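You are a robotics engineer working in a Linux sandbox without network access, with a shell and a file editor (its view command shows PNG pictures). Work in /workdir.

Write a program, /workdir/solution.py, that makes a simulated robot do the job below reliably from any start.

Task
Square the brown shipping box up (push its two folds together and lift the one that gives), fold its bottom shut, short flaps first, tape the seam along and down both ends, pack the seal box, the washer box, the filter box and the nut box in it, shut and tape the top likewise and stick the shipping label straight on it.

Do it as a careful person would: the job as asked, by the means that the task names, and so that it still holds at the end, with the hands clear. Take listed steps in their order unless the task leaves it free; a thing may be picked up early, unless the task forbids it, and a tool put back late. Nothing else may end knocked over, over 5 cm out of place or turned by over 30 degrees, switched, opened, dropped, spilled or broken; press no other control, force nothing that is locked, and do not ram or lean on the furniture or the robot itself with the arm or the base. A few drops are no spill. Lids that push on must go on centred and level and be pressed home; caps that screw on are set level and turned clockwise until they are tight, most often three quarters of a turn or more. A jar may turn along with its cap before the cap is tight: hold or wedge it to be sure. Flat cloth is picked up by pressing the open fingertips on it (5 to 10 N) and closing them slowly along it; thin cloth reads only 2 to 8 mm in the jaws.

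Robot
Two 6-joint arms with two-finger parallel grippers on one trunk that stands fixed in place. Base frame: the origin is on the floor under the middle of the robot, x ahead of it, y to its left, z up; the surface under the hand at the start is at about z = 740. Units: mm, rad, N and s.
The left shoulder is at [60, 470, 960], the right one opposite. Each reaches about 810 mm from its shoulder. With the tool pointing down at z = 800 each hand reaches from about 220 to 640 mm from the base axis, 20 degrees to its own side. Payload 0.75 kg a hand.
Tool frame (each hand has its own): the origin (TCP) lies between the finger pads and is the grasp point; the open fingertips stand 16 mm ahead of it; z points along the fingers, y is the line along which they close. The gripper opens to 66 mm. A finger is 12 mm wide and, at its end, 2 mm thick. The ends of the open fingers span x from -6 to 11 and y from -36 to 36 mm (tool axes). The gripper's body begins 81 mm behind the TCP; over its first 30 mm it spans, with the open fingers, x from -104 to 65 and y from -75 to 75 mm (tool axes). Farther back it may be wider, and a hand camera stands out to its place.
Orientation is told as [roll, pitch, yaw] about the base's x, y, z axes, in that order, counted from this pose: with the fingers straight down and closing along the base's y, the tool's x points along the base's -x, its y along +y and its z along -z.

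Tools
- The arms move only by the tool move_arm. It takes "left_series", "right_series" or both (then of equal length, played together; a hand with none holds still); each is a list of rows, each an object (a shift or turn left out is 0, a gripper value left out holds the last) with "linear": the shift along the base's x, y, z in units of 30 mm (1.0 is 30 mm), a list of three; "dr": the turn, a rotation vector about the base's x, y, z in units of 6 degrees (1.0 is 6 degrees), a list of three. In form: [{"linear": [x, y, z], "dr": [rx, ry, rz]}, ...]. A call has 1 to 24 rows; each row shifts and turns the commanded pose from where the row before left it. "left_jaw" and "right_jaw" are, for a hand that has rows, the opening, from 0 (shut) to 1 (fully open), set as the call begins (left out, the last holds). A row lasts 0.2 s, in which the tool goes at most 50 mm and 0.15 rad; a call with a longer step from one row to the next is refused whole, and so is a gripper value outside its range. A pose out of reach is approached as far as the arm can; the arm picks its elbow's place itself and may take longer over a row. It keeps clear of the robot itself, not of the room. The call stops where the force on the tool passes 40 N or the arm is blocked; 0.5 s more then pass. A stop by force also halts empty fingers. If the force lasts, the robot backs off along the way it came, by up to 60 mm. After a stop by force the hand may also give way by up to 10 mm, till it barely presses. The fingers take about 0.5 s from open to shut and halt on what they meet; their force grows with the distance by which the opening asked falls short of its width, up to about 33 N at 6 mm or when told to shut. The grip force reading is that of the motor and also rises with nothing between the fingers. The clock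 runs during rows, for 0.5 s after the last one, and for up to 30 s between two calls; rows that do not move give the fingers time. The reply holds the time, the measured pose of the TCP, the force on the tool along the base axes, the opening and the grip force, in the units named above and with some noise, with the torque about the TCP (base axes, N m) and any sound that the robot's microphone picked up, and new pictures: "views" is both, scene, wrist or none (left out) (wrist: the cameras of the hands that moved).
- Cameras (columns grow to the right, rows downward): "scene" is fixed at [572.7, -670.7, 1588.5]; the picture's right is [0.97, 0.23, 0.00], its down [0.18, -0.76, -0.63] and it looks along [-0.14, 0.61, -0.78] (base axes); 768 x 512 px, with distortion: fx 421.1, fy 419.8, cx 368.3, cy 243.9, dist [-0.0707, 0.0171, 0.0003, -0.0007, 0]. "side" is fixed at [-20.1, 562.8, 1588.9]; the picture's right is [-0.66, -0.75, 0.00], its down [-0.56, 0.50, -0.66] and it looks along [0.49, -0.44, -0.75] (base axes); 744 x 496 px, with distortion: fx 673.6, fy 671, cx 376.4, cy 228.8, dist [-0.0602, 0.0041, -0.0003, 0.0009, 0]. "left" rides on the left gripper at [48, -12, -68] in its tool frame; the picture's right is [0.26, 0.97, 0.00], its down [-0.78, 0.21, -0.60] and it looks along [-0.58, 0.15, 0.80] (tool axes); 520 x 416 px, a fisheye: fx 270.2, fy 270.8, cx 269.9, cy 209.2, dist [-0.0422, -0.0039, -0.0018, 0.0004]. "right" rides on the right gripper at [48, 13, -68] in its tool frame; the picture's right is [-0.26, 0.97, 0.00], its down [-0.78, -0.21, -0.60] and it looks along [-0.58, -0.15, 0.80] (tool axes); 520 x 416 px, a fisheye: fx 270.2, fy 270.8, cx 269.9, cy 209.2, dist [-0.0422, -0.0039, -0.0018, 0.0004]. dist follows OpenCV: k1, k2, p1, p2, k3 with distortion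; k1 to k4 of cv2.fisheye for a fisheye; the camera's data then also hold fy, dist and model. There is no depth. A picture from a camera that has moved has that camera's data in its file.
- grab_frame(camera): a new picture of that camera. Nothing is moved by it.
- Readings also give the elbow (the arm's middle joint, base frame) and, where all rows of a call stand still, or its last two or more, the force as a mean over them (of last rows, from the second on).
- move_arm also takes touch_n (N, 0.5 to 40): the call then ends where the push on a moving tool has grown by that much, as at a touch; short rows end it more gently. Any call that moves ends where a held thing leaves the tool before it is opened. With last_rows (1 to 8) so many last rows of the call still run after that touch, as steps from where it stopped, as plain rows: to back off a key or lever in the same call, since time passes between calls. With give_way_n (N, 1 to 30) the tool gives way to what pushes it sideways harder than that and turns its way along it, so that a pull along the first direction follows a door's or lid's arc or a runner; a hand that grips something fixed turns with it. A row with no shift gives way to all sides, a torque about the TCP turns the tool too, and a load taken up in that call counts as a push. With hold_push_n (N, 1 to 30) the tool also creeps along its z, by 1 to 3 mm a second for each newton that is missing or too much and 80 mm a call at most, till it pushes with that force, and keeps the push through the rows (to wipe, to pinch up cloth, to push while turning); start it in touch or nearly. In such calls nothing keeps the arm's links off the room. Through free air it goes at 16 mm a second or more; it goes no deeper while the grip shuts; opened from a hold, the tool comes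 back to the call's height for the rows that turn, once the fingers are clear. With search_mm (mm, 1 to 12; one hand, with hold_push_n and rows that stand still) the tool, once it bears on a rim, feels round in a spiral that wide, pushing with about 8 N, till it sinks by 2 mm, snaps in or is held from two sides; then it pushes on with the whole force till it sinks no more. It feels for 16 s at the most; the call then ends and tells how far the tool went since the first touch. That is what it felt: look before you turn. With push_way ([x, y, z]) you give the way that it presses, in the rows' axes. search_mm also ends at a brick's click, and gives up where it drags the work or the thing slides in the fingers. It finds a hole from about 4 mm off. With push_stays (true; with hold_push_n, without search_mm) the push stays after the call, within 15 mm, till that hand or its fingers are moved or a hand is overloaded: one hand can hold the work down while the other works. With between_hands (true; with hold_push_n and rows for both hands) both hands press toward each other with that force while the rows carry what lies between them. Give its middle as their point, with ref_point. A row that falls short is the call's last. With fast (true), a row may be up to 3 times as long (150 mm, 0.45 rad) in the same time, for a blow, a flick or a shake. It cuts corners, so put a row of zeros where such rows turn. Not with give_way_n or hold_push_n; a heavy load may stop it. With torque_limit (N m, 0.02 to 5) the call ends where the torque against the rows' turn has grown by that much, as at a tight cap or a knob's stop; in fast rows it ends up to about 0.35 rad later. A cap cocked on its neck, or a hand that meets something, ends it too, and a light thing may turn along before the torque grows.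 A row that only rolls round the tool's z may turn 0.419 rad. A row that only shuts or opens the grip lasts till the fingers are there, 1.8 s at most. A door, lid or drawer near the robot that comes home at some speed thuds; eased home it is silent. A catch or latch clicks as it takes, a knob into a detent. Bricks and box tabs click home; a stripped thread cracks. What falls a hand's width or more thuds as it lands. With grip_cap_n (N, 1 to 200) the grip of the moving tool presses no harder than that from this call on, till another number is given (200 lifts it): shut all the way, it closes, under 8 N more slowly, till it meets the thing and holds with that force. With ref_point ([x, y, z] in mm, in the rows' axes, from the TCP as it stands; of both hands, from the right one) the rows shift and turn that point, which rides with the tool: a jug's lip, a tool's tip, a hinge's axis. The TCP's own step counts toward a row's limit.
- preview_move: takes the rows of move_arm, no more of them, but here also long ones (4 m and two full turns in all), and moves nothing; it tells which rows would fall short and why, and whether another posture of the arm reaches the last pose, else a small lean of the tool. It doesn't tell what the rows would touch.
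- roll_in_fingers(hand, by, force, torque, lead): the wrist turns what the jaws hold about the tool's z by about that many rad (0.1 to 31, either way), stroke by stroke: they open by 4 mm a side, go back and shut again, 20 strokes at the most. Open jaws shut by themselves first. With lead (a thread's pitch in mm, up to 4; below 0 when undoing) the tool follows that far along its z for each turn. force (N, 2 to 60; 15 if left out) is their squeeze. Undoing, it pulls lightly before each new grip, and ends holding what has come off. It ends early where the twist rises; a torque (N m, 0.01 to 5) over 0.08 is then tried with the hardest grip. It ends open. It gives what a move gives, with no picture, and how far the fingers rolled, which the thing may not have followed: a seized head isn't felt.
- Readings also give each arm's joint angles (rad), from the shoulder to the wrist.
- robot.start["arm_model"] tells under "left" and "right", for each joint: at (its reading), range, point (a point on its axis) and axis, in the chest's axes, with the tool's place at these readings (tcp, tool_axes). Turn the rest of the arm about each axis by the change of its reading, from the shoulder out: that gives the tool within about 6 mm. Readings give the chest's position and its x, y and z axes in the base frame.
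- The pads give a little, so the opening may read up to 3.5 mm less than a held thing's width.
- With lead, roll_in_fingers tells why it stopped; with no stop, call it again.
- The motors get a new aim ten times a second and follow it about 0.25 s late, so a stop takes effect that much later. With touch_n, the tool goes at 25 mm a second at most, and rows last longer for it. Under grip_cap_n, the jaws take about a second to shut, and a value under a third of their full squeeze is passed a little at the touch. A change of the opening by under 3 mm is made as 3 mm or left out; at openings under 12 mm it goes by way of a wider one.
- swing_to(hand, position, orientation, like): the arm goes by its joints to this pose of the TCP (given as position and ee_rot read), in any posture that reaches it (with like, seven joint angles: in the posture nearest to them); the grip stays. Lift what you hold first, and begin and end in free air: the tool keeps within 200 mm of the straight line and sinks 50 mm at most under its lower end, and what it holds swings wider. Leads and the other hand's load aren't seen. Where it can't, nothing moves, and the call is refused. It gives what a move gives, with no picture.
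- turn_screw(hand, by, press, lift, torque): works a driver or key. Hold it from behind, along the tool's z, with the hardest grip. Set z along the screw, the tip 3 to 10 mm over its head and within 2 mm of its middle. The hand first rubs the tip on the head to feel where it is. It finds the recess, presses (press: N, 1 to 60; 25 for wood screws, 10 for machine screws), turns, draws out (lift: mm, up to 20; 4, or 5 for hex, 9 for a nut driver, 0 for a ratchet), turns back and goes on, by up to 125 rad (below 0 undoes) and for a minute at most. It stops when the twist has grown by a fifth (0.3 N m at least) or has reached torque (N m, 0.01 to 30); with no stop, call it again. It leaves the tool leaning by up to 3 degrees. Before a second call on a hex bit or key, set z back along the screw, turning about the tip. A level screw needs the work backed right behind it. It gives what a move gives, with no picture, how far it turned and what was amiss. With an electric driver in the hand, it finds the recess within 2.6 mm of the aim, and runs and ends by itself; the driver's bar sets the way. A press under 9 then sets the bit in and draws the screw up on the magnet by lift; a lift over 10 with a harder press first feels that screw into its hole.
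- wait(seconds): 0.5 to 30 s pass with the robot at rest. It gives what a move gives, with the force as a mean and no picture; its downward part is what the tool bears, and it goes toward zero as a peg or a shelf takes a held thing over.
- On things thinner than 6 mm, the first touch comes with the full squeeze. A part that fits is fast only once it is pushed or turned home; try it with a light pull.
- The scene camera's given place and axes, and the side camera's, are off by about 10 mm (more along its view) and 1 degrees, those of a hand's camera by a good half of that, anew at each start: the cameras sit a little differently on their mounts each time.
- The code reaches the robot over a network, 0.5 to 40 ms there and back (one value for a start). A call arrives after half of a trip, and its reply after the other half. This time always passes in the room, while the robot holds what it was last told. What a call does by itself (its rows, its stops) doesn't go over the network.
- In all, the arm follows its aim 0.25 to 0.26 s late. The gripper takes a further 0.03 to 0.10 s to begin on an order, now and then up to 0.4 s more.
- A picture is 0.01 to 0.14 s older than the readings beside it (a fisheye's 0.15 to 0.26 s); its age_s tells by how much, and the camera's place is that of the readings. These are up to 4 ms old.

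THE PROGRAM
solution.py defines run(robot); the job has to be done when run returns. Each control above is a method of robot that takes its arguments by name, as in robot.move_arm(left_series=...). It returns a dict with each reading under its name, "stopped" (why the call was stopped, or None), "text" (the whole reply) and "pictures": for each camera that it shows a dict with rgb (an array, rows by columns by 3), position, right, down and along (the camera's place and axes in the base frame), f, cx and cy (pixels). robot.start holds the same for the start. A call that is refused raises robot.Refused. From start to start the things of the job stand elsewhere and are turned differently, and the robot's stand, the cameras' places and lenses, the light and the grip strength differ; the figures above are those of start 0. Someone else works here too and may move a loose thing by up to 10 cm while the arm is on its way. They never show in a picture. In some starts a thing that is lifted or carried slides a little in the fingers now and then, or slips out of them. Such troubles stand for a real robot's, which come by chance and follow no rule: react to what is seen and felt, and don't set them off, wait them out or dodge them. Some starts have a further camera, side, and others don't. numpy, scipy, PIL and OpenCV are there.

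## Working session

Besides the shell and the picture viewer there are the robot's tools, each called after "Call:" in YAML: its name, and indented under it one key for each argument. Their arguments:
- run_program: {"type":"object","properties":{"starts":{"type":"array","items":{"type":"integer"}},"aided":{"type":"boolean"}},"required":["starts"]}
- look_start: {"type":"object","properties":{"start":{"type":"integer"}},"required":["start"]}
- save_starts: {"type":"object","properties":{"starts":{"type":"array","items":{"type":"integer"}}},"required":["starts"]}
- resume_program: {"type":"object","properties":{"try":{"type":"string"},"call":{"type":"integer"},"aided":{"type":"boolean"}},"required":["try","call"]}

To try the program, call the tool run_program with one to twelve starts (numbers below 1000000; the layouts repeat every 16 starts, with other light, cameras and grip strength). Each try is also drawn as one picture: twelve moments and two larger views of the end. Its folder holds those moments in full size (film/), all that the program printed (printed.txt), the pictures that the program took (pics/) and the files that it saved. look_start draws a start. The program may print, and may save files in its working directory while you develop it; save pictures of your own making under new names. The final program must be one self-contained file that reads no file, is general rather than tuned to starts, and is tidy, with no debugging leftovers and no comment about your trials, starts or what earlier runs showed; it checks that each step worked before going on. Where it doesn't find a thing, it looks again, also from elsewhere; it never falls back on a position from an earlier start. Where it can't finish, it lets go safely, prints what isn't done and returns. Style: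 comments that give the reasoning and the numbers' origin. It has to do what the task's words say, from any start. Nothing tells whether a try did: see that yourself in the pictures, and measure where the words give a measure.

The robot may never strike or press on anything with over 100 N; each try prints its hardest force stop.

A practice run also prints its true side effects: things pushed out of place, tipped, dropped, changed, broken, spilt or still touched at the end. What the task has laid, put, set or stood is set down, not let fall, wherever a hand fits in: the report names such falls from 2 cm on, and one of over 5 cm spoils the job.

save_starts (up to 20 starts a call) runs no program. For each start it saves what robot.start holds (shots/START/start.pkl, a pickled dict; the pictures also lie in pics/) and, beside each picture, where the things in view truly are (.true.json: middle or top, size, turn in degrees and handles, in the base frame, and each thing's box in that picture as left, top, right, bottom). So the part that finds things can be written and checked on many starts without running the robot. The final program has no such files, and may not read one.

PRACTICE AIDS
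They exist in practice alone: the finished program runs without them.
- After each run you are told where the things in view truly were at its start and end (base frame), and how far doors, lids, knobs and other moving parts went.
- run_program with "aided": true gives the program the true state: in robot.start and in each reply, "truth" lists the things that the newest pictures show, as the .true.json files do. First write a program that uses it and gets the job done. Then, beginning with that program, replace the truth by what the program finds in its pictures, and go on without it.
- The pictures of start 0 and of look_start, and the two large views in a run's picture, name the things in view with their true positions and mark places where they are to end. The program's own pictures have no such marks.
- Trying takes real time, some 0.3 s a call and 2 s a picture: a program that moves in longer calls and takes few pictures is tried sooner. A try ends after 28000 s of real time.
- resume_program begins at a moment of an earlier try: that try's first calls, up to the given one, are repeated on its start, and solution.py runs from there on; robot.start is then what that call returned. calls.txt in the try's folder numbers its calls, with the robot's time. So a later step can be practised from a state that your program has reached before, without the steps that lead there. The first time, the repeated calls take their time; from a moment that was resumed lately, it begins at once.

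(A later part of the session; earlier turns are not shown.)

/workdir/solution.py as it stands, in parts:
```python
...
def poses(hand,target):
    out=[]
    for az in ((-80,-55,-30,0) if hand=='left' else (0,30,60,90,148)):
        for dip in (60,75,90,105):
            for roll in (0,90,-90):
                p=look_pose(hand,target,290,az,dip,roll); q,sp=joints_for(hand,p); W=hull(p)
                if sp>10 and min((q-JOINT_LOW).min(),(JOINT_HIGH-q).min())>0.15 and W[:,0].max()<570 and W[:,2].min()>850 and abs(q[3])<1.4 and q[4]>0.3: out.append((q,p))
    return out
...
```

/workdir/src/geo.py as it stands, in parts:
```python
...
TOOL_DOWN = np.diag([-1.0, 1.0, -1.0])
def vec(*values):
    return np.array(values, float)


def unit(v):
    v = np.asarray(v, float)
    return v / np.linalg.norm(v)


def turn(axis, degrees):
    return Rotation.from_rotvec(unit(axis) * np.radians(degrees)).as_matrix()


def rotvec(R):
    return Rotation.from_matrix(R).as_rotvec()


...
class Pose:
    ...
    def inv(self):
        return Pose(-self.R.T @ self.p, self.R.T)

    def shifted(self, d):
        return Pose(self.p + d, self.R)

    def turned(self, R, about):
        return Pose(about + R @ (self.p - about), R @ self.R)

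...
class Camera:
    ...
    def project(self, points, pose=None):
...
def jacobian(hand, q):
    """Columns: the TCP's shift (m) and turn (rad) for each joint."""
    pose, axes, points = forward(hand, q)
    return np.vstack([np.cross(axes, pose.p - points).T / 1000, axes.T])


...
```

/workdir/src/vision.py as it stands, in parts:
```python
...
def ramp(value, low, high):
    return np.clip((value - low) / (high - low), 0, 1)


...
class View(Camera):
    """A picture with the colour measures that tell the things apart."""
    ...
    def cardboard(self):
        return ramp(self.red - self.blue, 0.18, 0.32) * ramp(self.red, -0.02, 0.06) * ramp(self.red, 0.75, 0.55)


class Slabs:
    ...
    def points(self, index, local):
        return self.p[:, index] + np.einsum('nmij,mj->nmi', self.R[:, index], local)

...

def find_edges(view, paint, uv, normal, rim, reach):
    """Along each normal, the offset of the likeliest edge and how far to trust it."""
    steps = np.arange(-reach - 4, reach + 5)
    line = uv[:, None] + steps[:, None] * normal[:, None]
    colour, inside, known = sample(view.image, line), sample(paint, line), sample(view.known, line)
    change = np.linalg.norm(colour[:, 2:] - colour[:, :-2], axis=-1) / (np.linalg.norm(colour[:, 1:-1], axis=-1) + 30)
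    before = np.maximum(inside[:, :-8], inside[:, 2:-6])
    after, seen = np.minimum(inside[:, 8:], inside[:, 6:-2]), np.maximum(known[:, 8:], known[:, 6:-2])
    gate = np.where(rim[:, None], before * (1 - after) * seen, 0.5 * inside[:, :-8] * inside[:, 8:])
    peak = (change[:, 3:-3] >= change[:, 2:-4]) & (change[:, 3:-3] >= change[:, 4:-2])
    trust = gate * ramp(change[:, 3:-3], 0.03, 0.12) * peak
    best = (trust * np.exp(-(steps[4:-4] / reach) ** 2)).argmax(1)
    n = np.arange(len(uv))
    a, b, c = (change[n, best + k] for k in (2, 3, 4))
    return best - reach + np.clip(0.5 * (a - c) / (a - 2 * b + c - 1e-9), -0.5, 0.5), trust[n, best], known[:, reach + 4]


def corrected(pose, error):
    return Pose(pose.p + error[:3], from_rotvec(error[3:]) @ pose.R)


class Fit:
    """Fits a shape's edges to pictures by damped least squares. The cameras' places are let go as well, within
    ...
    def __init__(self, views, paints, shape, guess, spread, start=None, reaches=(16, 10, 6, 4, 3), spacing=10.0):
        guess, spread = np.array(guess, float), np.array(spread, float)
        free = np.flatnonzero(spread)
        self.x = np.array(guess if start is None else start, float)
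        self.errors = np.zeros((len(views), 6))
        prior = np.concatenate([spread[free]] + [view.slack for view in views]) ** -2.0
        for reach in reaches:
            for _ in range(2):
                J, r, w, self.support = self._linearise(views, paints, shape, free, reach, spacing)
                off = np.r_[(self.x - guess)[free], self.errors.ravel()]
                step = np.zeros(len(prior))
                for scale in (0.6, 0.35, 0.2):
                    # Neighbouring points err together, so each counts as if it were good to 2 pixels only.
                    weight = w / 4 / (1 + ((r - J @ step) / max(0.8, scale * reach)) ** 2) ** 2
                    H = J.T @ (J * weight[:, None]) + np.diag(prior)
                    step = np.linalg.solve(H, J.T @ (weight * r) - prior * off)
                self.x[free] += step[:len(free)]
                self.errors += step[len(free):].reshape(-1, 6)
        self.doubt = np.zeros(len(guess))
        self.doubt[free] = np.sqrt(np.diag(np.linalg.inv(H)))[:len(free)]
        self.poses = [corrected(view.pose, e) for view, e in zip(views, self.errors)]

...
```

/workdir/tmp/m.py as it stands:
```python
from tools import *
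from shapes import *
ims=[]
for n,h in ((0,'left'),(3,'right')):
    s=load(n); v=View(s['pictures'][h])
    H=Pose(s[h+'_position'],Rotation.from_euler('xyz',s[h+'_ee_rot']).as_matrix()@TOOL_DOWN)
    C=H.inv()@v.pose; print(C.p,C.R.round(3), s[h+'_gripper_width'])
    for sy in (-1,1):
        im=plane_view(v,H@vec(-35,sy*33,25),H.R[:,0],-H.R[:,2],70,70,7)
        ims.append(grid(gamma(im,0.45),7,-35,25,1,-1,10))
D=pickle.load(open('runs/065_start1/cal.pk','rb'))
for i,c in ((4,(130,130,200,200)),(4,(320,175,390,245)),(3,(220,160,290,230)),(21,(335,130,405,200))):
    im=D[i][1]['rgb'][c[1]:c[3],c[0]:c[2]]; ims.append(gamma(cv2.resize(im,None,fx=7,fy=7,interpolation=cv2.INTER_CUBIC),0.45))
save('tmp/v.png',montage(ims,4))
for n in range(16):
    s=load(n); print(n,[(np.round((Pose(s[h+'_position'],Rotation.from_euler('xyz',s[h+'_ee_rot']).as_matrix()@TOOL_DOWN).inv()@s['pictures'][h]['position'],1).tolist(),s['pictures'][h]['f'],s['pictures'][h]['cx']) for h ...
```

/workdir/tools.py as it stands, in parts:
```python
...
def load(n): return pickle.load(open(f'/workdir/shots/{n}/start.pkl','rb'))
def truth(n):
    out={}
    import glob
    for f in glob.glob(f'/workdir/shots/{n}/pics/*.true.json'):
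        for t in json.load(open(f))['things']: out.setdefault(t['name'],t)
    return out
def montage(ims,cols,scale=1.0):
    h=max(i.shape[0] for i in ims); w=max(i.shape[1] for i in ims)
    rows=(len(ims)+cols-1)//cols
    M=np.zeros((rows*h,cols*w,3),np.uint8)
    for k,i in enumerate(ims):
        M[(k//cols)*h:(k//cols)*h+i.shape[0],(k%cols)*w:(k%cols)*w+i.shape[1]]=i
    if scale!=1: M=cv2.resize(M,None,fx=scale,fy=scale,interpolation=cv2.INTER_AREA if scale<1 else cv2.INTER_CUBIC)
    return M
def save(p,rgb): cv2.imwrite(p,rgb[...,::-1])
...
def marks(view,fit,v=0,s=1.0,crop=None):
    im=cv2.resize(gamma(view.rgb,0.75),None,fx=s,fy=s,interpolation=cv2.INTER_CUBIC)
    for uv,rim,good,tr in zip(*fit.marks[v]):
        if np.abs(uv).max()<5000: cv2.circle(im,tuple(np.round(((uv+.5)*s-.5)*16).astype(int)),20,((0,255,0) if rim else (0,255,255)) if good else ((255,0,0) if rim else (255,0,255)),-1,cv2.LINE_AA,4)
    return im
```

View /workdir/tmp/v.png

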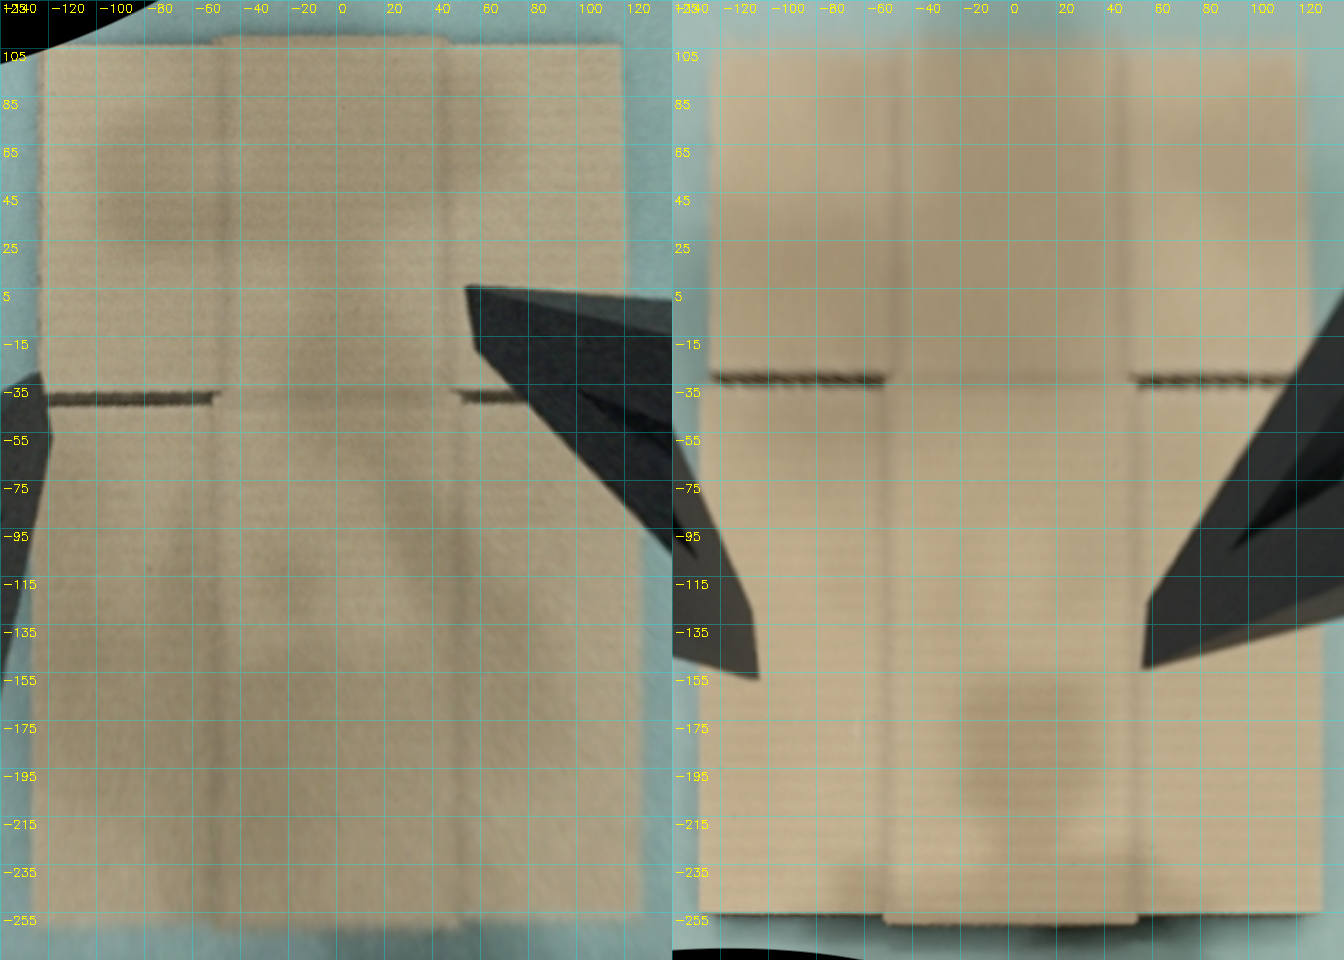

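```bash
cd /workdir && sed -i '$d' tmp/m.py && cat >> tmp/m.py <<'E'
    s=load(n); o=[]
    for h in ('left','right'):
        H=Pose(s[h+'_position'],Rotation.from_euler('xyz',s[h+'_ee_rot']).as_matrix()@TOOL_DOWN); p=s['pictures'][h]
        o.append((np.round(H.inv()@p['position'],1).tolist(),p['f'],p['cx']))
    print(n,o,np.round(s['chest position'],1),truth(n)['brown shipping box']['foot_top_z'])
E
./py tmp/m.py
```

```text
[ 46.01607576 -11.97533453 -68.25930072] [[ 0.254 -0.777 -0.576]
 [ 0.967  0.205  0.15 ]
 [ 0.002 -0.595  0.804]] 66.0
[ 47.86572127  12.72591224 -68.69078457] [[-0.255 -0.776 -0.578]
 [ 0.967 -0.204 -0.152]
 [-0.    -0.597  0.802]] 66.0
0 [([46.0, -12.0, -68.3], 270.2, 269.9), ([47.5, 12.6, -68.7], 270.2, 269.9)] [0.000e+00 1.000e-01 9.599e+02] [740.0, 743.0]
1 [([48.1, -14.0, -68.3], 270.2, 269.9), ([47.6, 12.1, -68.1], 270.2, 269.9)] [ 1.000e-01 -1.000e-01  9.598e+02] [740.0, 743.0]
2 [([46.9, -13.9, -68.3], 270.2, 269.9), ([47.3, 12.5, -68.5], 270.2, 269.9)] [-1.000e-01 -1.000e-01  9.599e+02] [740.0, 743.0]
3 [([49.0, -12.0, -68.2], 270.2, 269.9), ([47.9, 12.7, -68.7], 270.2, 269.9)] [1.0e-01 0.0e+00 9.6e+02] [740.0, 743.0]
4 [([48.3, -11.3, -68.5], 270.2, 269.9), ([47.5, 12.7, -68.4], 270.2, 269.9)] [0.000e+00 1.000e-01 9.599e+02] [740.0, 743.0]
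5 [([47.4, -11.2, -68.0], 270.2, 269.9), ([47.6, 12.5, -68.4], 270.2, 269.9)] [-1.000e-01 -0.000e+00  9.601e+02] [740.0, 743.0]
6 [([46.0, -12.7, -68.3], 270.2, 269.9), ([47.4, 12.5, -68.3], 270.2, 269.9)] [ 1.0e-01 -0.0e+00  9.6e+02] [740.0, 743.0]
7 [([49.1, -11.1, -68.5], 270.2, 269.9), ([48.1, 13.0, -68.8], 270.2, 269.9)] [ 1.000e-01 -1.000e-01  9.601e+02] [740.0, 743.0]
8 [([49.0, -12.1, -68.1], 270.2, 269.9), ([47.5, 12.5, -68.3], 270.2, 269.9)] [ 2.0e-01 -0.0e+00  9.6e+02] [740.0, 743.0]
9 [([49.3, -13.2, -68.4], 270.2, 269.9), ([47.8, 12.0, -68.8], 270.2, 269.9)] [ 0.0e+00 -2.0e-01  9.6e+02] [740.0, 743.0]
10 [([46.5, -11.7, -68.1], 270.2, 269.9), ([47.3, 12.7, -68.5], 270.2, 269.9)] [1.000e-01 1.000e-01 9.601e+02] [740.0, 743.0]
11 [([46.4, -13.7, -68.6], 270.2, 269.9), ([47.0, 12.4, -68.6], 270.2, 269.9)] [-0.0e+00  2.0e-01  9.6e+02] [740.0, 743.0]
12 [([47.1, -14.4, -68.5], 270.2, 269.9), ([47.3, 12.4, -68.8], 270.2, 269.9)] [-0.0e+00  1.0e-01  9.6e+02] [740.0, 743.0]
13 [([47.3, -14.3, -68.6], 270.2, 269.9), ([47.5, 12.5, -68.8], 270.2, 269.9)] [ 1.000e-01 -1.000e-01  9.602e+02] [740.0, 743.0]
14 [([49.2, -12.8, -68.5], 270.2, 269.9), ([47.6, 12.3, -69.1], 270.2, 269.9)] [ 1.000e-01 -1.000e-01  9.599e+02] [740.0, 743.0]
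15 [([47.3, -11.4, -68.3], 270.2, 269.9), ([47.7, 12.9, -68.6], 270.2, 269.9)] [-1.000e-01  0.000e+00  9.599e+02] [740.0, 743.0]
```

View /workdir/tmp/v.png

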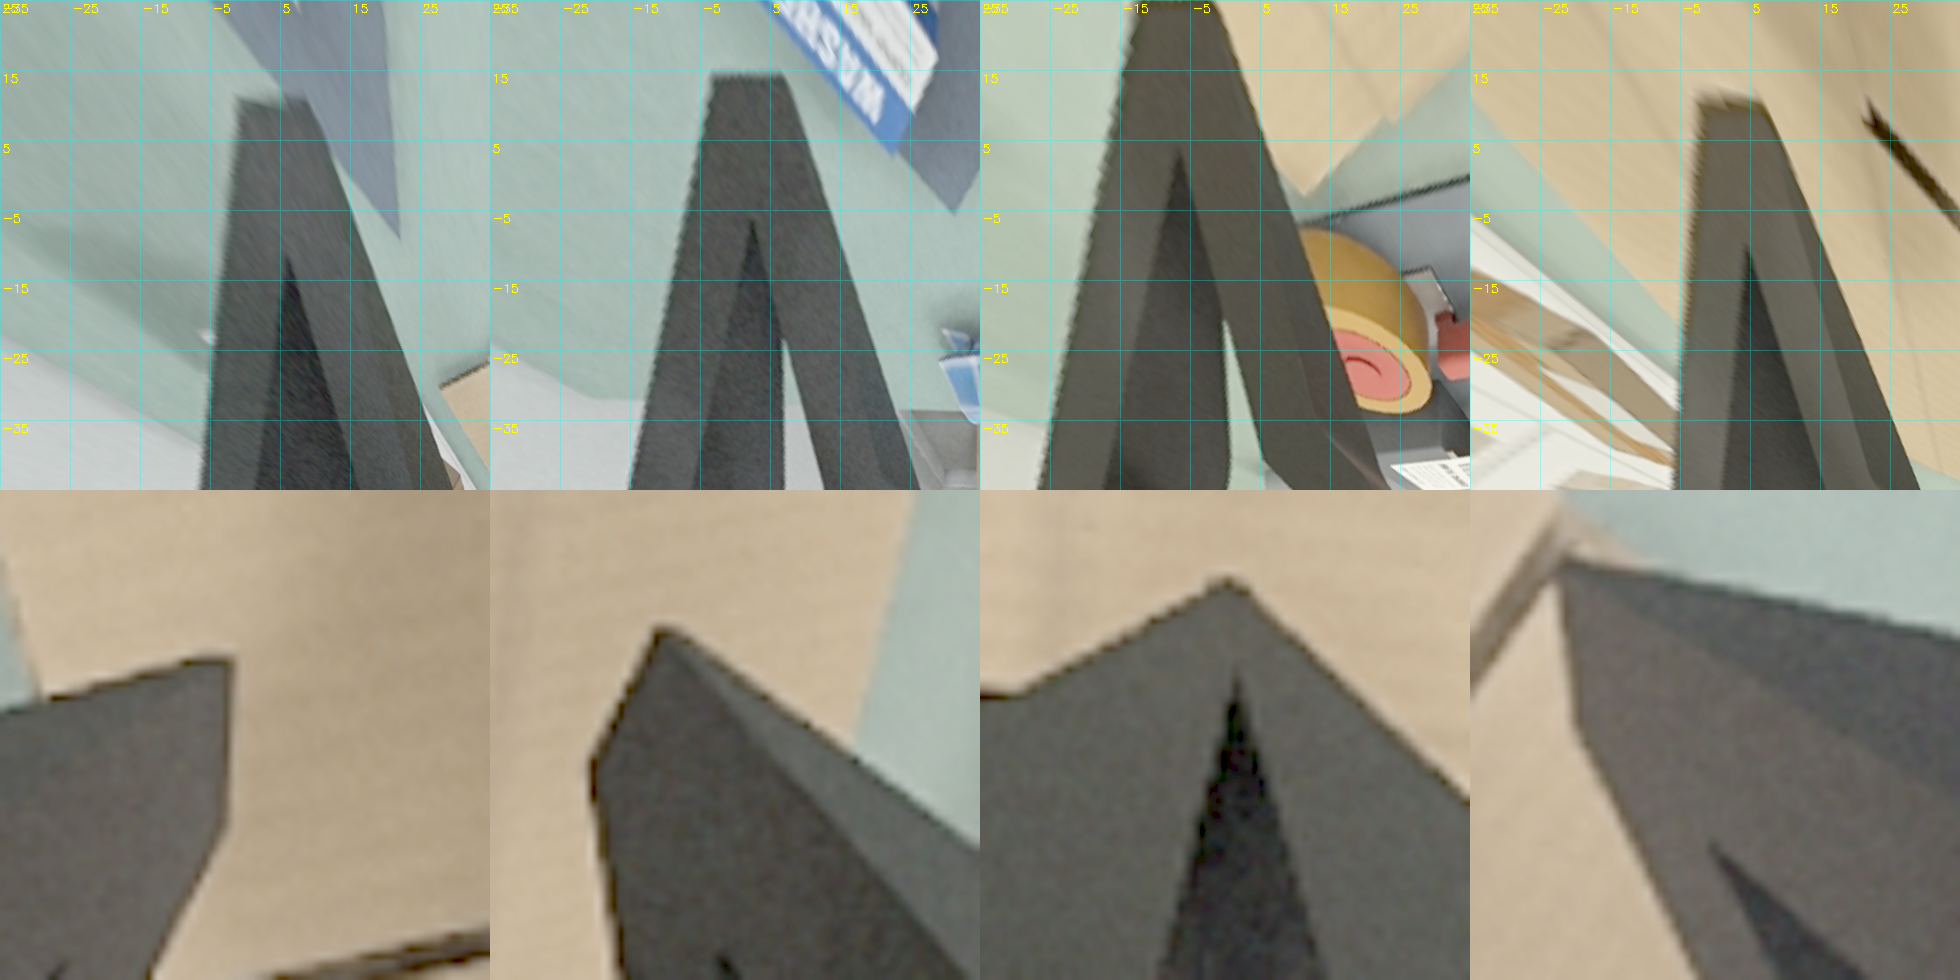

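```bash
cd /workdir && python3 - <<'E'
s=open('src/vision.py').read()
s=s.replace('''def find_edges(''','''class Wire(Slabs):
    """Edges of one rigid thing given point by point: places, directions along the edge, and directions out of it."""

    def __init__(self, p, R, local, along, out):
        self.p, self.R, self.local, self.along, self.out = p[:, None], R[:, None], local, along, out

    def outline(self, eye, spacing, margin):
        index = np.zeros(len(self.local), int)
        out = np.cross(self.points(index, self.local)[0] - eye, self.along @ self.R[0, 0].T)
        out *= (np.sign((out * (self.out @ self.R[0, 0].T)).sum(1)) / np.linalg.norm(out, axis=1))[:, None]
        return index, self.local, out, index == 0


def strokes(lines, spacing):
    """Points, directions and outward directions of (start, end, outward) lines, as Wire takes them."""
    rows = []
    for start, end, out in lines:
        start, end = vec(*start), vec(*end)
        n = max(1, int(np.linalg.norm(end - start) / spacing))
        rows += [(start + (end - start) * (i + 0.5) / n, unit(end - start), out) for i in range(n)]
    return np.array(rows, float).transpose(1, 0, 2)


def find_edges(''')
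s=s.replace("        self.doubt = np.zeros(len(guess))","        self.information = H\n        self.doubt = np.zeros(len(guess))")
open('src/vision.py','w').write(s)
E
cat > tmp/m.py <<'E'
from tools import *
from shapes import *
from scipy.optimize import least_squares
np.set_printoptions(precision=2,suppress=True,linewidth=200)
SIDE={'left':1,'right':-1}
MOUNT={h:Pose([47.6,-12.5*s,-68.5],Rotation.from_matrix(np.column_stack([[0.255*s,0.967,0],[-0.776,0.205*s,-0.596],[-0.577,0.151*s,0.803]])).as_matrix()) for h,s in SIDE.items()}
def lines(g,w):
    x0,x1,s0,s1,t,sy,z=g; L=[]
    for s in (-1,1):
        y=s*w/2
        L+=[((x0+1,y,z),(x1-1,y,z),Z),((x0-2*s0,y,z-2),(x0-45*s0,y,z-45),-X),((x1+2*s1,y+s*(t+2*sy),z-2),(x1+35*s1,y+s*(t+35*sy),z-35),s*Y)]
    return L
def shape(g,w):
    k=strokes(lines(g,w),1.5)
    return lambda v:Wire(np.zeros((len(v),3)),np.tile(np.eye(3),(len(v),1,1)),*k)
V=[]
for n in range(16):
    s=load(n)
    for h in SIDE:
        v=View(s['pictures'][h],(6,0.6)); v.pose=MOUNT[h]; V.append((n,h,v,1-ramp(v.light,55,85)))
g=np.array([-3,7,0.15,0.2,1.0,0.27,16.])
for it in range(4):
    obs=[];E=[]
    for n,h,v,p in V:
        f=Fit([v],[p],shape(g,66),[0],[0],reaches=(30,20,12,6,3)); E.append(f.errors[0])
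        W=shape(g,66)(np.zeros((1,1))); idx,loc,out,rim=W.outline(f.poses[0].p,0,0)
        uv=v.project(loc,f.poses[0]); t=v.project(loc+W.along*.1,f.poses[0])-uv; nn=t[:,::-1]*[1,-1]; nn/=np.linalg.norm(nn,axis=1,keepdims=True)
        nn*=np.sign((nn*(v.project(loc+out*.1,f.poses[0])-uv)).sum(1))[:,None]
        off,tr,_=find_edges(v,p,uv,nn,rim,4); obs.append((uv+nn*off[:,None],nn,tr))
    N=len(loc); cnt=[max(1,int(np.linalg.norm(vec(*b)-vec(*a))/1.5)) for a,b,_ in lines(g,66)]
    def pts(g): return np.vstack([vec(*a)+(vec(*b)-vec(*a))*((np.arange(c)+.5)/c)[:,None] for (a,b,_),c in zip(lines(g,66),cnt)])
    def res(p):
        P_=pts(np.r_[p[:6],16]); e=p[6:].reshape(-1,6)
        return np.concatenate([((v.project(P_,corrected(v.pose,e[i]))-obs[i][0])*obs[i][1]).sum(1)*obs[i][2] for i,(n,h,v,_) in enumerate(V)]+[(e/V[0][2].slack).ravel()*.7])
    s=least_squares(res,np.r_[g[:6],np.ravel(E)],loss='soft_l1',f_scale=0.7,max_nfev=8,x_scale='jac'); g[:6]=s.x[:6]
    e=s.x[6:].reshape(-1,6)*[1,1,1,57.3,57.3,57.3]; print(g,'rms',np.sqrt(np.mean(s.fun**2)),'mean',e[::2].mean(0),e[1::2].mean(0),'sd',e.std(0))
ims=[]
for i in (0,7,12,21,25,30):
    n,h,v,p=V[i]; f=Fit([v],[p],shape(g,66),[0],[0],reaches=(30,20,12,6,3)); ims.append(marks(v,f,0,1.6)[150:500,100:750])
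for n,h,v,p in V:
    f=Fit([v],[p],shape(g,66),[0],[0],reaches=(30,20,12,6,3)); print(n,h[0],np.round(f.errors[0]*[1,1,1,57.3,57.3,57.3],1),f.support[0],end='\n' if h=='right' else '   ')
save('tmp/v.png',montage(ims,3))
E
time ./py tmp/m.py
```

```text
[-3.    7.03  0.17  0.26 -0.21  0.26 16.  ] rms 0.34909423364904124 mean [-1.27  4.04  1.17  1.21  0.22  0.17] [-1.62 -2.85  0.18 -1.72  0.03 -0.43] sd [3.03 4.07 4.61 1.6  0.58 0.6 ]
[-1.83  7.99  0.17  0.27  0.6   0.24 16.  ] rms 0.3066072242163661 mean [0.16 4.36 1.28 1.3  0.12 0.35] [-0.16 -3.18  0.28 -1.79 -0.08 -0.62] sd [3.03 4.34 4.49 1.67 0.61 0.68]
[-1.82  8.    0.17  0.27  0.59  0.23 16.  ] rms 0.306788173890673 mean [0.16 4.36 1.27 1.3  0.12 0.34] [-0.16 -3.17  0.28 -1.79 -0.08 -0.6 ] sd [3.02 4.34 4.49 1.67 0.61 0.67]
[-1.82  7.99  0.17  0.27  0.61  0.23 16.  ] rms 0.30676330592707024 mean [0.16 4.36 1.28 1.3  0.12 0.34] [-0.16 -3.17  0.28 -1.79 -0.09 -0.61] sd [3.02 4.34 4.5  1.67 0.61 0.67]
0 l [-1.3  2.4  2.9  0.8  0.1 -0. ] (114, 114)   0 r [-7.  -7.2  9.4 -0.1 -0.7  0.4] (106, 109)
1 l [ 3.8  6.3  3.3  0.2  0.4 -0. ] (114, 114)   1 r [ 0.4  1.2 -2.3 -0.8  0.   0.2] (107, 108)
2 l [-2.4  7.1  9.3  0.6  0.3 -0.1] (111, 111)   2 r [-0.2 -3.   2.7 -1.  -0.1  0.4] (112, 113)
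3 l [-0.5  3.7 -1.2  0.6 -0.3 -0.1] (114, 114)   3 r [ 6.2 -3.8 -4.8 -0.8  0.3  0.3] (113, 113)
4 l [-2.3  3.2  5.5  0.7 -0.2  0. ] (114, 114)   4 r [-3.4 -2.1 -3.4 -0.6 -0.5 -0.2] (114, 114)
5 l [-2.9  6.4  1.1  0.2 -0.3 -0.1] (114, 114)   5 r [ 4.3  2.2 -3.  -0.7  0.1  0. ] (114, 114)
6 l [ 0.7  2.9 -2.2  0.8  0.  -0.2] (113, 113)   6 r [-2.9  0.9  5.8 -0.7  0.1 -0.1] (105, 110)
7 l [ 3.6  3.2 -4.5  0.5  0.3 -0.2] (114, 114)   7 r [-2.5  4.8 -1.7 -0.5 -0.1 -0.1] (100, 109)
8 l [-0.4  1.3  6.3  1.1  0.1 -0.4] (112, 112)   8 r [ 1.8  1.2 -1.4 -0.5 -0.  -0.4] (111, 113)
9 l [ 1.9 -4.8  4.1  0.6  0.1  0. ] (107, 114)   9 r [ 3.6 -1.9 -1.7 -0.7  0.4  0.1] (112, 112)
10 l [-0.7  1.9 -2.4  0.5 -0.3  0.2] (113, 113)   10 r [ 2.8 -2.9  7.5 -0.8  0.4  0.2] (109, 109)
11 l [ 3.9  4.6 -1.3  0.8  0.4 -0.6] (112, 112)   11 r [-4.9  0.8 -2.5 -0.7 -0.5 -0. ] (111, 112)
12 l [ 1.5  2.7 -7.1  0.3 -0.1  0.2] (114, 114)   12 r [-2.2 -6.3  3.9 -0.4 -0.3  0.1] (112, 113)
13 l [ 2.7  1.8 -0.6  0.6  0.2  0.1] (114, 114)   13 r [-2.6  2.5  2.5 -0.7  0.  -0.1] (110, 114)
14 l [-4.7  5.2  9.   0.5 -0.2  0.2] (109, 109)   14 r [ 5.   1.8  0.5 -1.2  0.2  0.5] (112, 112)
15 l [-1.4  1.1  2.7  1.   0.1 -0.2] (111, 111)   15 r [-5.3 -4.8  1.3 -0.5 -0.6 -0.2] (113, 113)
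real	0m13.618s
user	0m19.158s
sys	0m0.471s
```

View /workdir/tmp/v.png

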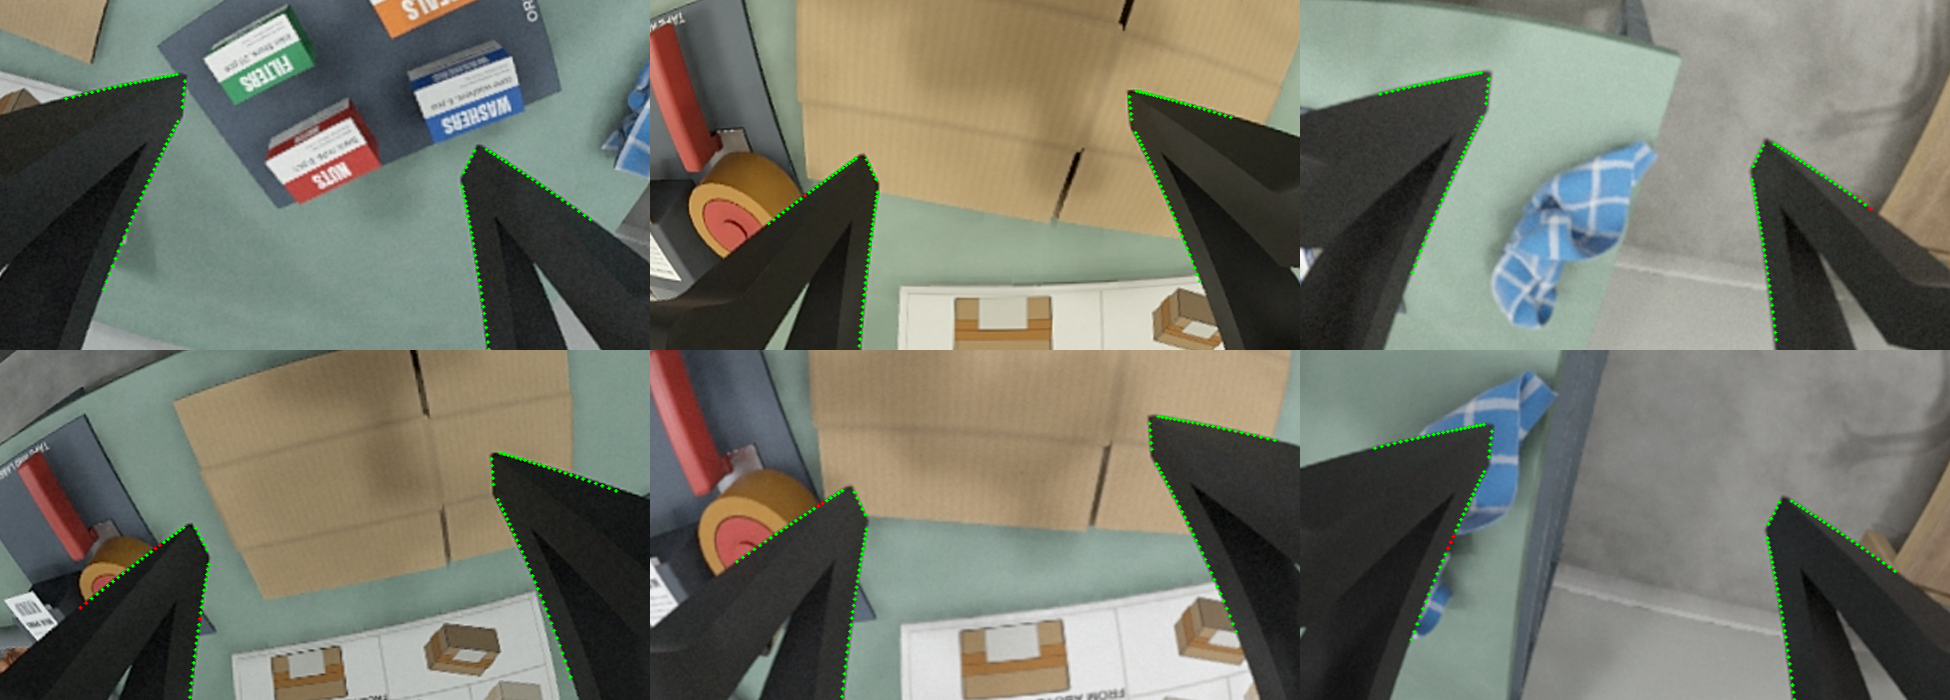

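```bash
cd /workdir && python3 - <<'E'
s=open('tmp/m.py').read()
s=s.replace("def lines(g,w):\n    x0,x1,s0,s1,t,sy,z=g; L=[]\n    for s in (-1,1):\n        y=s*w/2\n","def lines(g,w,h='left'):\n    x0,x1,s0,ta,sa,tb,sb=g; L=[]; z=16; s1=0.17\n    for s in (-1,1):\n        y=s*w/2; t,sy=(ta,sa) if s*SIDE[h]>0 else (tb,sb)\n")
s=s.replace("def shape(g,w):\n    k=strokes(lines(g,w),1.5)","def shape(g,w,h):\n    k=strokes(lines(g,w,h),1.5)").replace("shape(g,66)","shape(g,66,h)")
s=s.replace("g=np.array([-3,7,0.15,0.2,1.0,0.27,16.])","g=np.array([-2,8,0.17,1.0,0.3,1.0,0.3])")
s=s.replace("N=len(loc); cnt=[max(1,int(np.linalg.norm(vec(*b)-vec(*a))/1.5)) for a,b,_ in lines(g,66)]","cnt={h:[max(1,int(np.linalg.norm(vec(*b)-vec(*a))/1.5)) for a,b,_ in lines(g,66,h)] for h in SIDE}")
s=s.replace("def pts(g):","def pts(g,h):").replace("zip(lines(g,66),cnt)","zip(lines(g,66,h),cnt[h])")
s=s.replace("P_=pts(np.r_[p[:6],16]); e=p[6:]","P_={h:pts(p[:7],h) for h in SIDE}; e=p[7:]").replace("v.project(P_,","v.project(P_[h],").replace("np.r_[g[:6],np.ravel(E)]","np.r_[g,np.ravel(E)]").replace("g[:6]=s.x[:6]","g=s.x[:7]").replace("e=s.x[6:]","e=s.x[7:]")
s=s[:s.index("ims=[]")]
open('tmp/m2.py','w').write(s)
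E
./py tmp/m2.py
```

```text
[-1.96  8.05  0.18  0.06  0.53 -0.57  0.44] rms 0.42937600628915307 mean [-0.48  3.11  1.33  0.96  0.25 -0.38] [-0.94 -1.57  0.39 -1.26  0.1   0.21] sd [3.44 3.43 4.53 1.19 0.27 0.5 ]
[-1.26 10.19  0.18 -5.04  0.56 -3.55  0.46] rms 0.32237014800627284 mean [0.24 4.23 1.08 1.28 0.41 0.25] [-0.19 -2.94  0.03 -1.73  0.3  -0.48] sd [3.43 4.21 4.5  1.62 0.34 0.6 ]
[-1.31 10.16  0.18 -5.44  0.57 -3.78  0.47] rms 0.32808791910679547 mean [0.22 4.22 1.08 1.28 0.39 0.25] [-0.2  -3.    0.03 -1.75  0.28 -0.5 ] sd [3.41 4.21 4.5  1.64 0.35 0.62]
[-1.31 10.15  0.18 -5.39  0.57 -3.72  0.47] rms 0.3315236403808027 mean [0.22 4.24 1.09 1.28 0.39 0.26] [-0.19 -3.01  0.03 -1.75  0.27 -0.51] sd [3.41 4.22 4.5  1.64 0.35 0.62]
```

```bash
cd /workdir && python3 - <<'E'
s=open('tmp/m2.py').read()
s=s.replace("x0,x1,s0,ta,sa,tb,sb=g; L=[]; z=16; s1=0.17","x0,x1,s0,s1,t,sy,toe=g; L=[]; z=16").replace("; t,sy=(ta,sa) if s*SIDE[h]>0 else (tb,sb)","")
s=s.replace("((x0-2*s0,y,z-2),(x0-45*s0,y,z-45),-X)","((x0-2*s0,y+s*2*toe,z-2),(x0-45*s0,y+s*45*toe,z-45),-X)").replace("[-2,8,0.17,1.0,0.3,1.0,0.3]","[-2,8,0.17,0.27,0.6,0.23,0.0]")
open('tmp/m2.py','w').write(s)
E
./py tmp/m2.py
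```

```text
[-1.59  7.76  0.34  0.22  2.12  0.39  0.09] rms 0.21466562591740004 mean [ 0.27  1.61  1.82 -0.1   0.09 -0.19] [-0.23  0.15  0.89 -0.11 -0.03  0.04] sd [3.64 3.1  4.53 0.32 0.31 0.39]
[-1.59  7.78  0.35  0.21  2.13  0.41  0.09] rms 0.20098044817514368 mean [ 0.28  1.55  1.83 -0.14  0.08 -0.2 ] [-0.25  0.18  0.88 -0.1  -0.03  0.06] sd [3.62 3.08 4.53 0.33 0.31 0.4 ]
[-1.59  7.78  0.35  0.21  2.12  0.41  0.09] rms 0.2276278449998366 mean [ 0.28  1.55  1.84 -0.15  0.08 -0.19] [-0.25  0.17  0.88 -0.1  -0.03  0.05] sd [3.62 3.08 4.53 0.33 0.32 0.4 ]
[-1.59  7.77  0.35  0.21  2.14  0.41  0.09] rms 0.2272049743604381 mean [ 0.28  1.55  1.84 -0.15  0.08 -0.19] [-0.25  0.17  0.87 -0.1  -0.02  0.05] sd [3.61 3.08 4.53 0.33 0.32 0.4 ]
```

```bash
cd /workdir && cat >> src/shapes.py <<'E'


def finger_edges(width):
    """The open fingers' outline as their own camera sees it: the end, the pad's far edge and the back's near edge."""
    lines = []
    for s in (-1, 1):
        y = s * width / 2
        lines += [((-0.6, y, 16), (6.8, y, 16), Z), ((-2.3, y + s * 0.2, 14), (-17.3, y + s * 4.0, -29), -X),
                  ((8.2, y + s * 3.0, 14), (15.1, y + s * 16.5, -19), s * Y)]
    edges = strokes(lines, 1.5)
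    return lambda v: Wire(np.zeros((len(v), 3)), np.tile(np.eye(3), (len(v), 1, 1)), *edges)
E
cat > tmp/m.py <<'E'
from tools import *
from shapes import *
from scipy.optimize import least_squares
np.set_printoptions(precision=1,suppress=True,linewidth=200)
MOUNT={h:Pose([47.6,-12.5*s,-68.5],Rotation.from_matrix(np.column_stack([[0.255*s,0.967,0],[-0.776,0.205*s,-0.596],[-0.577,0.151*s,0.803]])).as_matrix()) for h,s in SIDE.items()}
def diff(a,b): return np.r_[a.p-b.p,rotvec(a.R@b.R.T)]
for st,b in ((4,(410,50,-90)),(1,(388,7,-77)),(10,(427,35,-90))):
  D=pickle.load(open(f'runs/065_start{st}/cal.pk','rb')); S=[]; M={}
  for hand in ('left','right'):
    pics=[d for d in D if d[0]==hand and d[2][hand+'_gripper_width']>30]
    v=View(dict(pics[0][1],rgb=np.mean([d[1]['rgb'] for d in pics],0)),(6,0.6)); v.pose=MOUNT[hand]
    f=Fit([v],[1-ramp(v.light,55,85)],finger_edges(66),[0],[0],reaches=(30,20,12,6,3)); M[hand]=(f.poses[0],np.linalg.cholesky(f.information).T)
    for h,pic,rd_,T in pics:
      v=View(pic,(30,6)); x=[b[0],b[1],740,b[2]+90,2]
      f=Fit([v],[v.cardboard()],lying_box,x,[0]*5,reaches=(30,20,12,6,4,3))
      H=Pose(rd_[h+'_position'],Rotation.from_euler('xyz',rd_[h+'_ee_rot']).as_matrix()@TOOL_DOWN)
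      S.append((h,H,f.poses[0],np.linalg.cholesky(f.information).T,jacobian(h,np.delete(rd_[h+'_joint angles'],2))))
  for base,free in ((0.01,3),(3,3),(3,0.01)):
    sig=np.r_[np.tile(np.r_[np.radians([1,1,1,2,2,3]),[base]*3,[5,5,5],np.radians([.6]*3)],2),free*10,free*10,free]
    def res(u,split=False):
        p=u*sig; A={'left':p[:15],'right':p[15:30]}; B=Pose().turned(turn(Z,p[32]),vec(b[0],b[1],0)).shifted([p[30],p[31],0]); r=[];raw=[]
        mount={h:corrected(M[h][0],A[h][9:]) for h in A}
        for h,H,C,L,J in S:
            e=J@A[h][:6]; cam=corrected(H,np.r_[1000*e[:3]+A[h][6:9],e[3:]])@mount[h]
            d=diff(B.inv()@cam,C); r.append(L@d); raw.append(d)
        rf=[M[h][1]@A[h][9:] for h in A]
        if split: return np.array(r),np.array(rf),np.array(raw)
        return np.concatenate(r+rf+[u])
    s=least_squares(res,np.zeros(33),loss='soft_l1',f_scale=2); p=s.x*sig; r,rf,raw=res(s.x,True)
    print(st,base,free,'chi %.1f %.1f'%(np.sqrt((r**2).mean()),np.sqrt((rf**2).mean())),'raw',np.sqrt((raw**2).mean(0))*[1,1,1,57,57,57],'box',p[30:])
    for k in (0,15): print('     q',np.degrees(p[k:k+6]),'base',p[k+6:k+9],'mount',p[k+9:k+15]*[1,1,1,57,57,57])
E
./py tmp/m.py
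```

```text
4 0.01 3 chi 0.5 0.3 raw [1.4 0.9 0.9 0.2 0.3 0.1] box [1.2 0.2 0.3]
     q [-0.6  0.  -0.2  1.1  0.8 -0.3] base [ 0. -0. -0.] mount [ 0.3  0.1  0.2  0.1 -0.3  0. ]
     q [ 0.2  0.1 -0.  -1.  -0.2 -1.9] base [-0.  0.  0.] mount [-0.1  0.1 -0.2  0.1  0.1  0. ]
4 3 3 chi 0.5 0.3 raw [1.4 0.9 0.9 0.2 0.3 0.1] box [ 1.5 -0.2  0.2]
     q [-0.6 -0.2 -0.2  1.1  0.9 -0.3] base [ 0.4 -0.1 -2.1] mount [ 0.3  0.1  0.2  0.  -0.3  0. ]
     q [ 0.1  0.1 -0.  -1.  -0.2 -1.9] base [-0.4  0.1  0.5] mount [-0.1  0.1 -0.1  0.1  0.1  0. ]
4 3 0.01 chi 0.5 0.3 raw [1.4 0.9 0.9 0.2 0.3 0.1] box [ 0. -0.  0.]
     q [-0.4 -0.2 -0.2  1.1  0.9 -0.3] base [ 0.2  1.2 -2.2] mount [ 0.3  0.   0.2  0.  -0.3  0. ]
     q [ 0.   0.2 -0.  -1.  -0.2 -1.8] base [-2.8  0.9  0.8] mount [-0.   0.  -0.1  0.   0.1  0. ]
1 0.01 3 chi 0.6 0.4 raw [1.4 1.2 0.9 0.1 0.3 0.2] box [ 6.2 -0.5  0.2]
     q [ 0.5  0.1 -0.3 -1.3 -1.7 -3.3] base [-0.  0. -0.] mount [ 0.3 -0.4  0.  -0.2 -0.3 -0.1]
     q [-0.4 -0.1 -0.2  0.9 -1.1 -0.7] base [ 0. -0. -0.] mount [ 0.2 -0.3 -0.2 -0.1 -0.  -0.1]
1 3 3 chi 0.6 0.4 raw [1.4 1.2 0.9 0.1 0.3 0.2] box [ 5.7 -0.1  0.2]
     q [ 0.6  0.  -0.3 -1.3 -1.6 -3.3] base [-0.4  0.4 -0.9] mount [ 0.3 -0.4 -0.  -0.2 -0.3 -0.1]
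     q [-0.3 -0.1 -0.2  0.9 -1.  -0.6] base [ 0.3 -0.4 -0.6] mount [ 0.2 -0.3 -0.2 -0.2 -0.1 -0.1]
1 3 0.01 chi 0.6 0.4 raw [1.2 1.3 0.9 0.2 0.2 0.2] box [ 0. -0.  0.]
     q [ 0.8  0.  -0.3 -1.3 -1.6 -3.2] base [-3.7  2.1 -0.9] mount [ 0.4 -0.4 -0.  -0.2 -0.3 -0.1]
     q [-0.3 -0.1 -0.2  0.9 -1.  -0.4] base [-5.7 -0.1 -0.3] mount [ 0.2 -0.4 -0.2 -0.2 -0.1 -0.1]
10 0.01 3 chi 0.7 0.4 raw [1.3 2.1 1.7 0.2 0.3 0.3] box [0.9 1.9 0.2]
     q [ 0.2  0.4 -0.5 -1.6  1.5  0.6] base [-0.  0. -0.] mount [ 0.1 -0.6  0.2 -0.3 -0.1 -0.1]
     q [ 0.2  0.2 -0.3  0.1 -0.2  0.1] base [ 0. -0.  0.] mount [ 0.   0.4  0.2  0.2 -0.1  0.1]
10 3 3 chi 0.7 0.4 raw [1.4 2.1 1.7 0.2 0.3 0.3] box [1.1 1.8 0.2]
     q [ 0.2  0.1 -0.5 -1.5  1.6  0.5] base [-0.1 -0.1 -2.3] mount [ 0.1 -0.7  0.1 -0.4 -0.1 -0.2]
     q [ 0.2  0.3 -0.3  0.1 -0.2  0.1] base [0.  0.  0.6] mount [ 0.   0.4  0.2  0.2 -0.1  0.1]
10 3 0.01 chi 0.7 0.4 raw [1.5 2.1 1.7 0.2 0.3 0.3] box [0. 0. 0.]
     q [ 0.4  0.1 -0.5 -1.5  1.6  0.5] base [ 0.2 -0.7 -2.4] mount [ 0.1 -0.7  0.1 -0.4 -0.1 -0.2]
     q [ 0.1  0.3 -0.3  0.1 -0.2  0.2] base [-2.1 -1.   0.7] mount [ 0.   0.4  0.2  0.2 -0.1  0.1]
```

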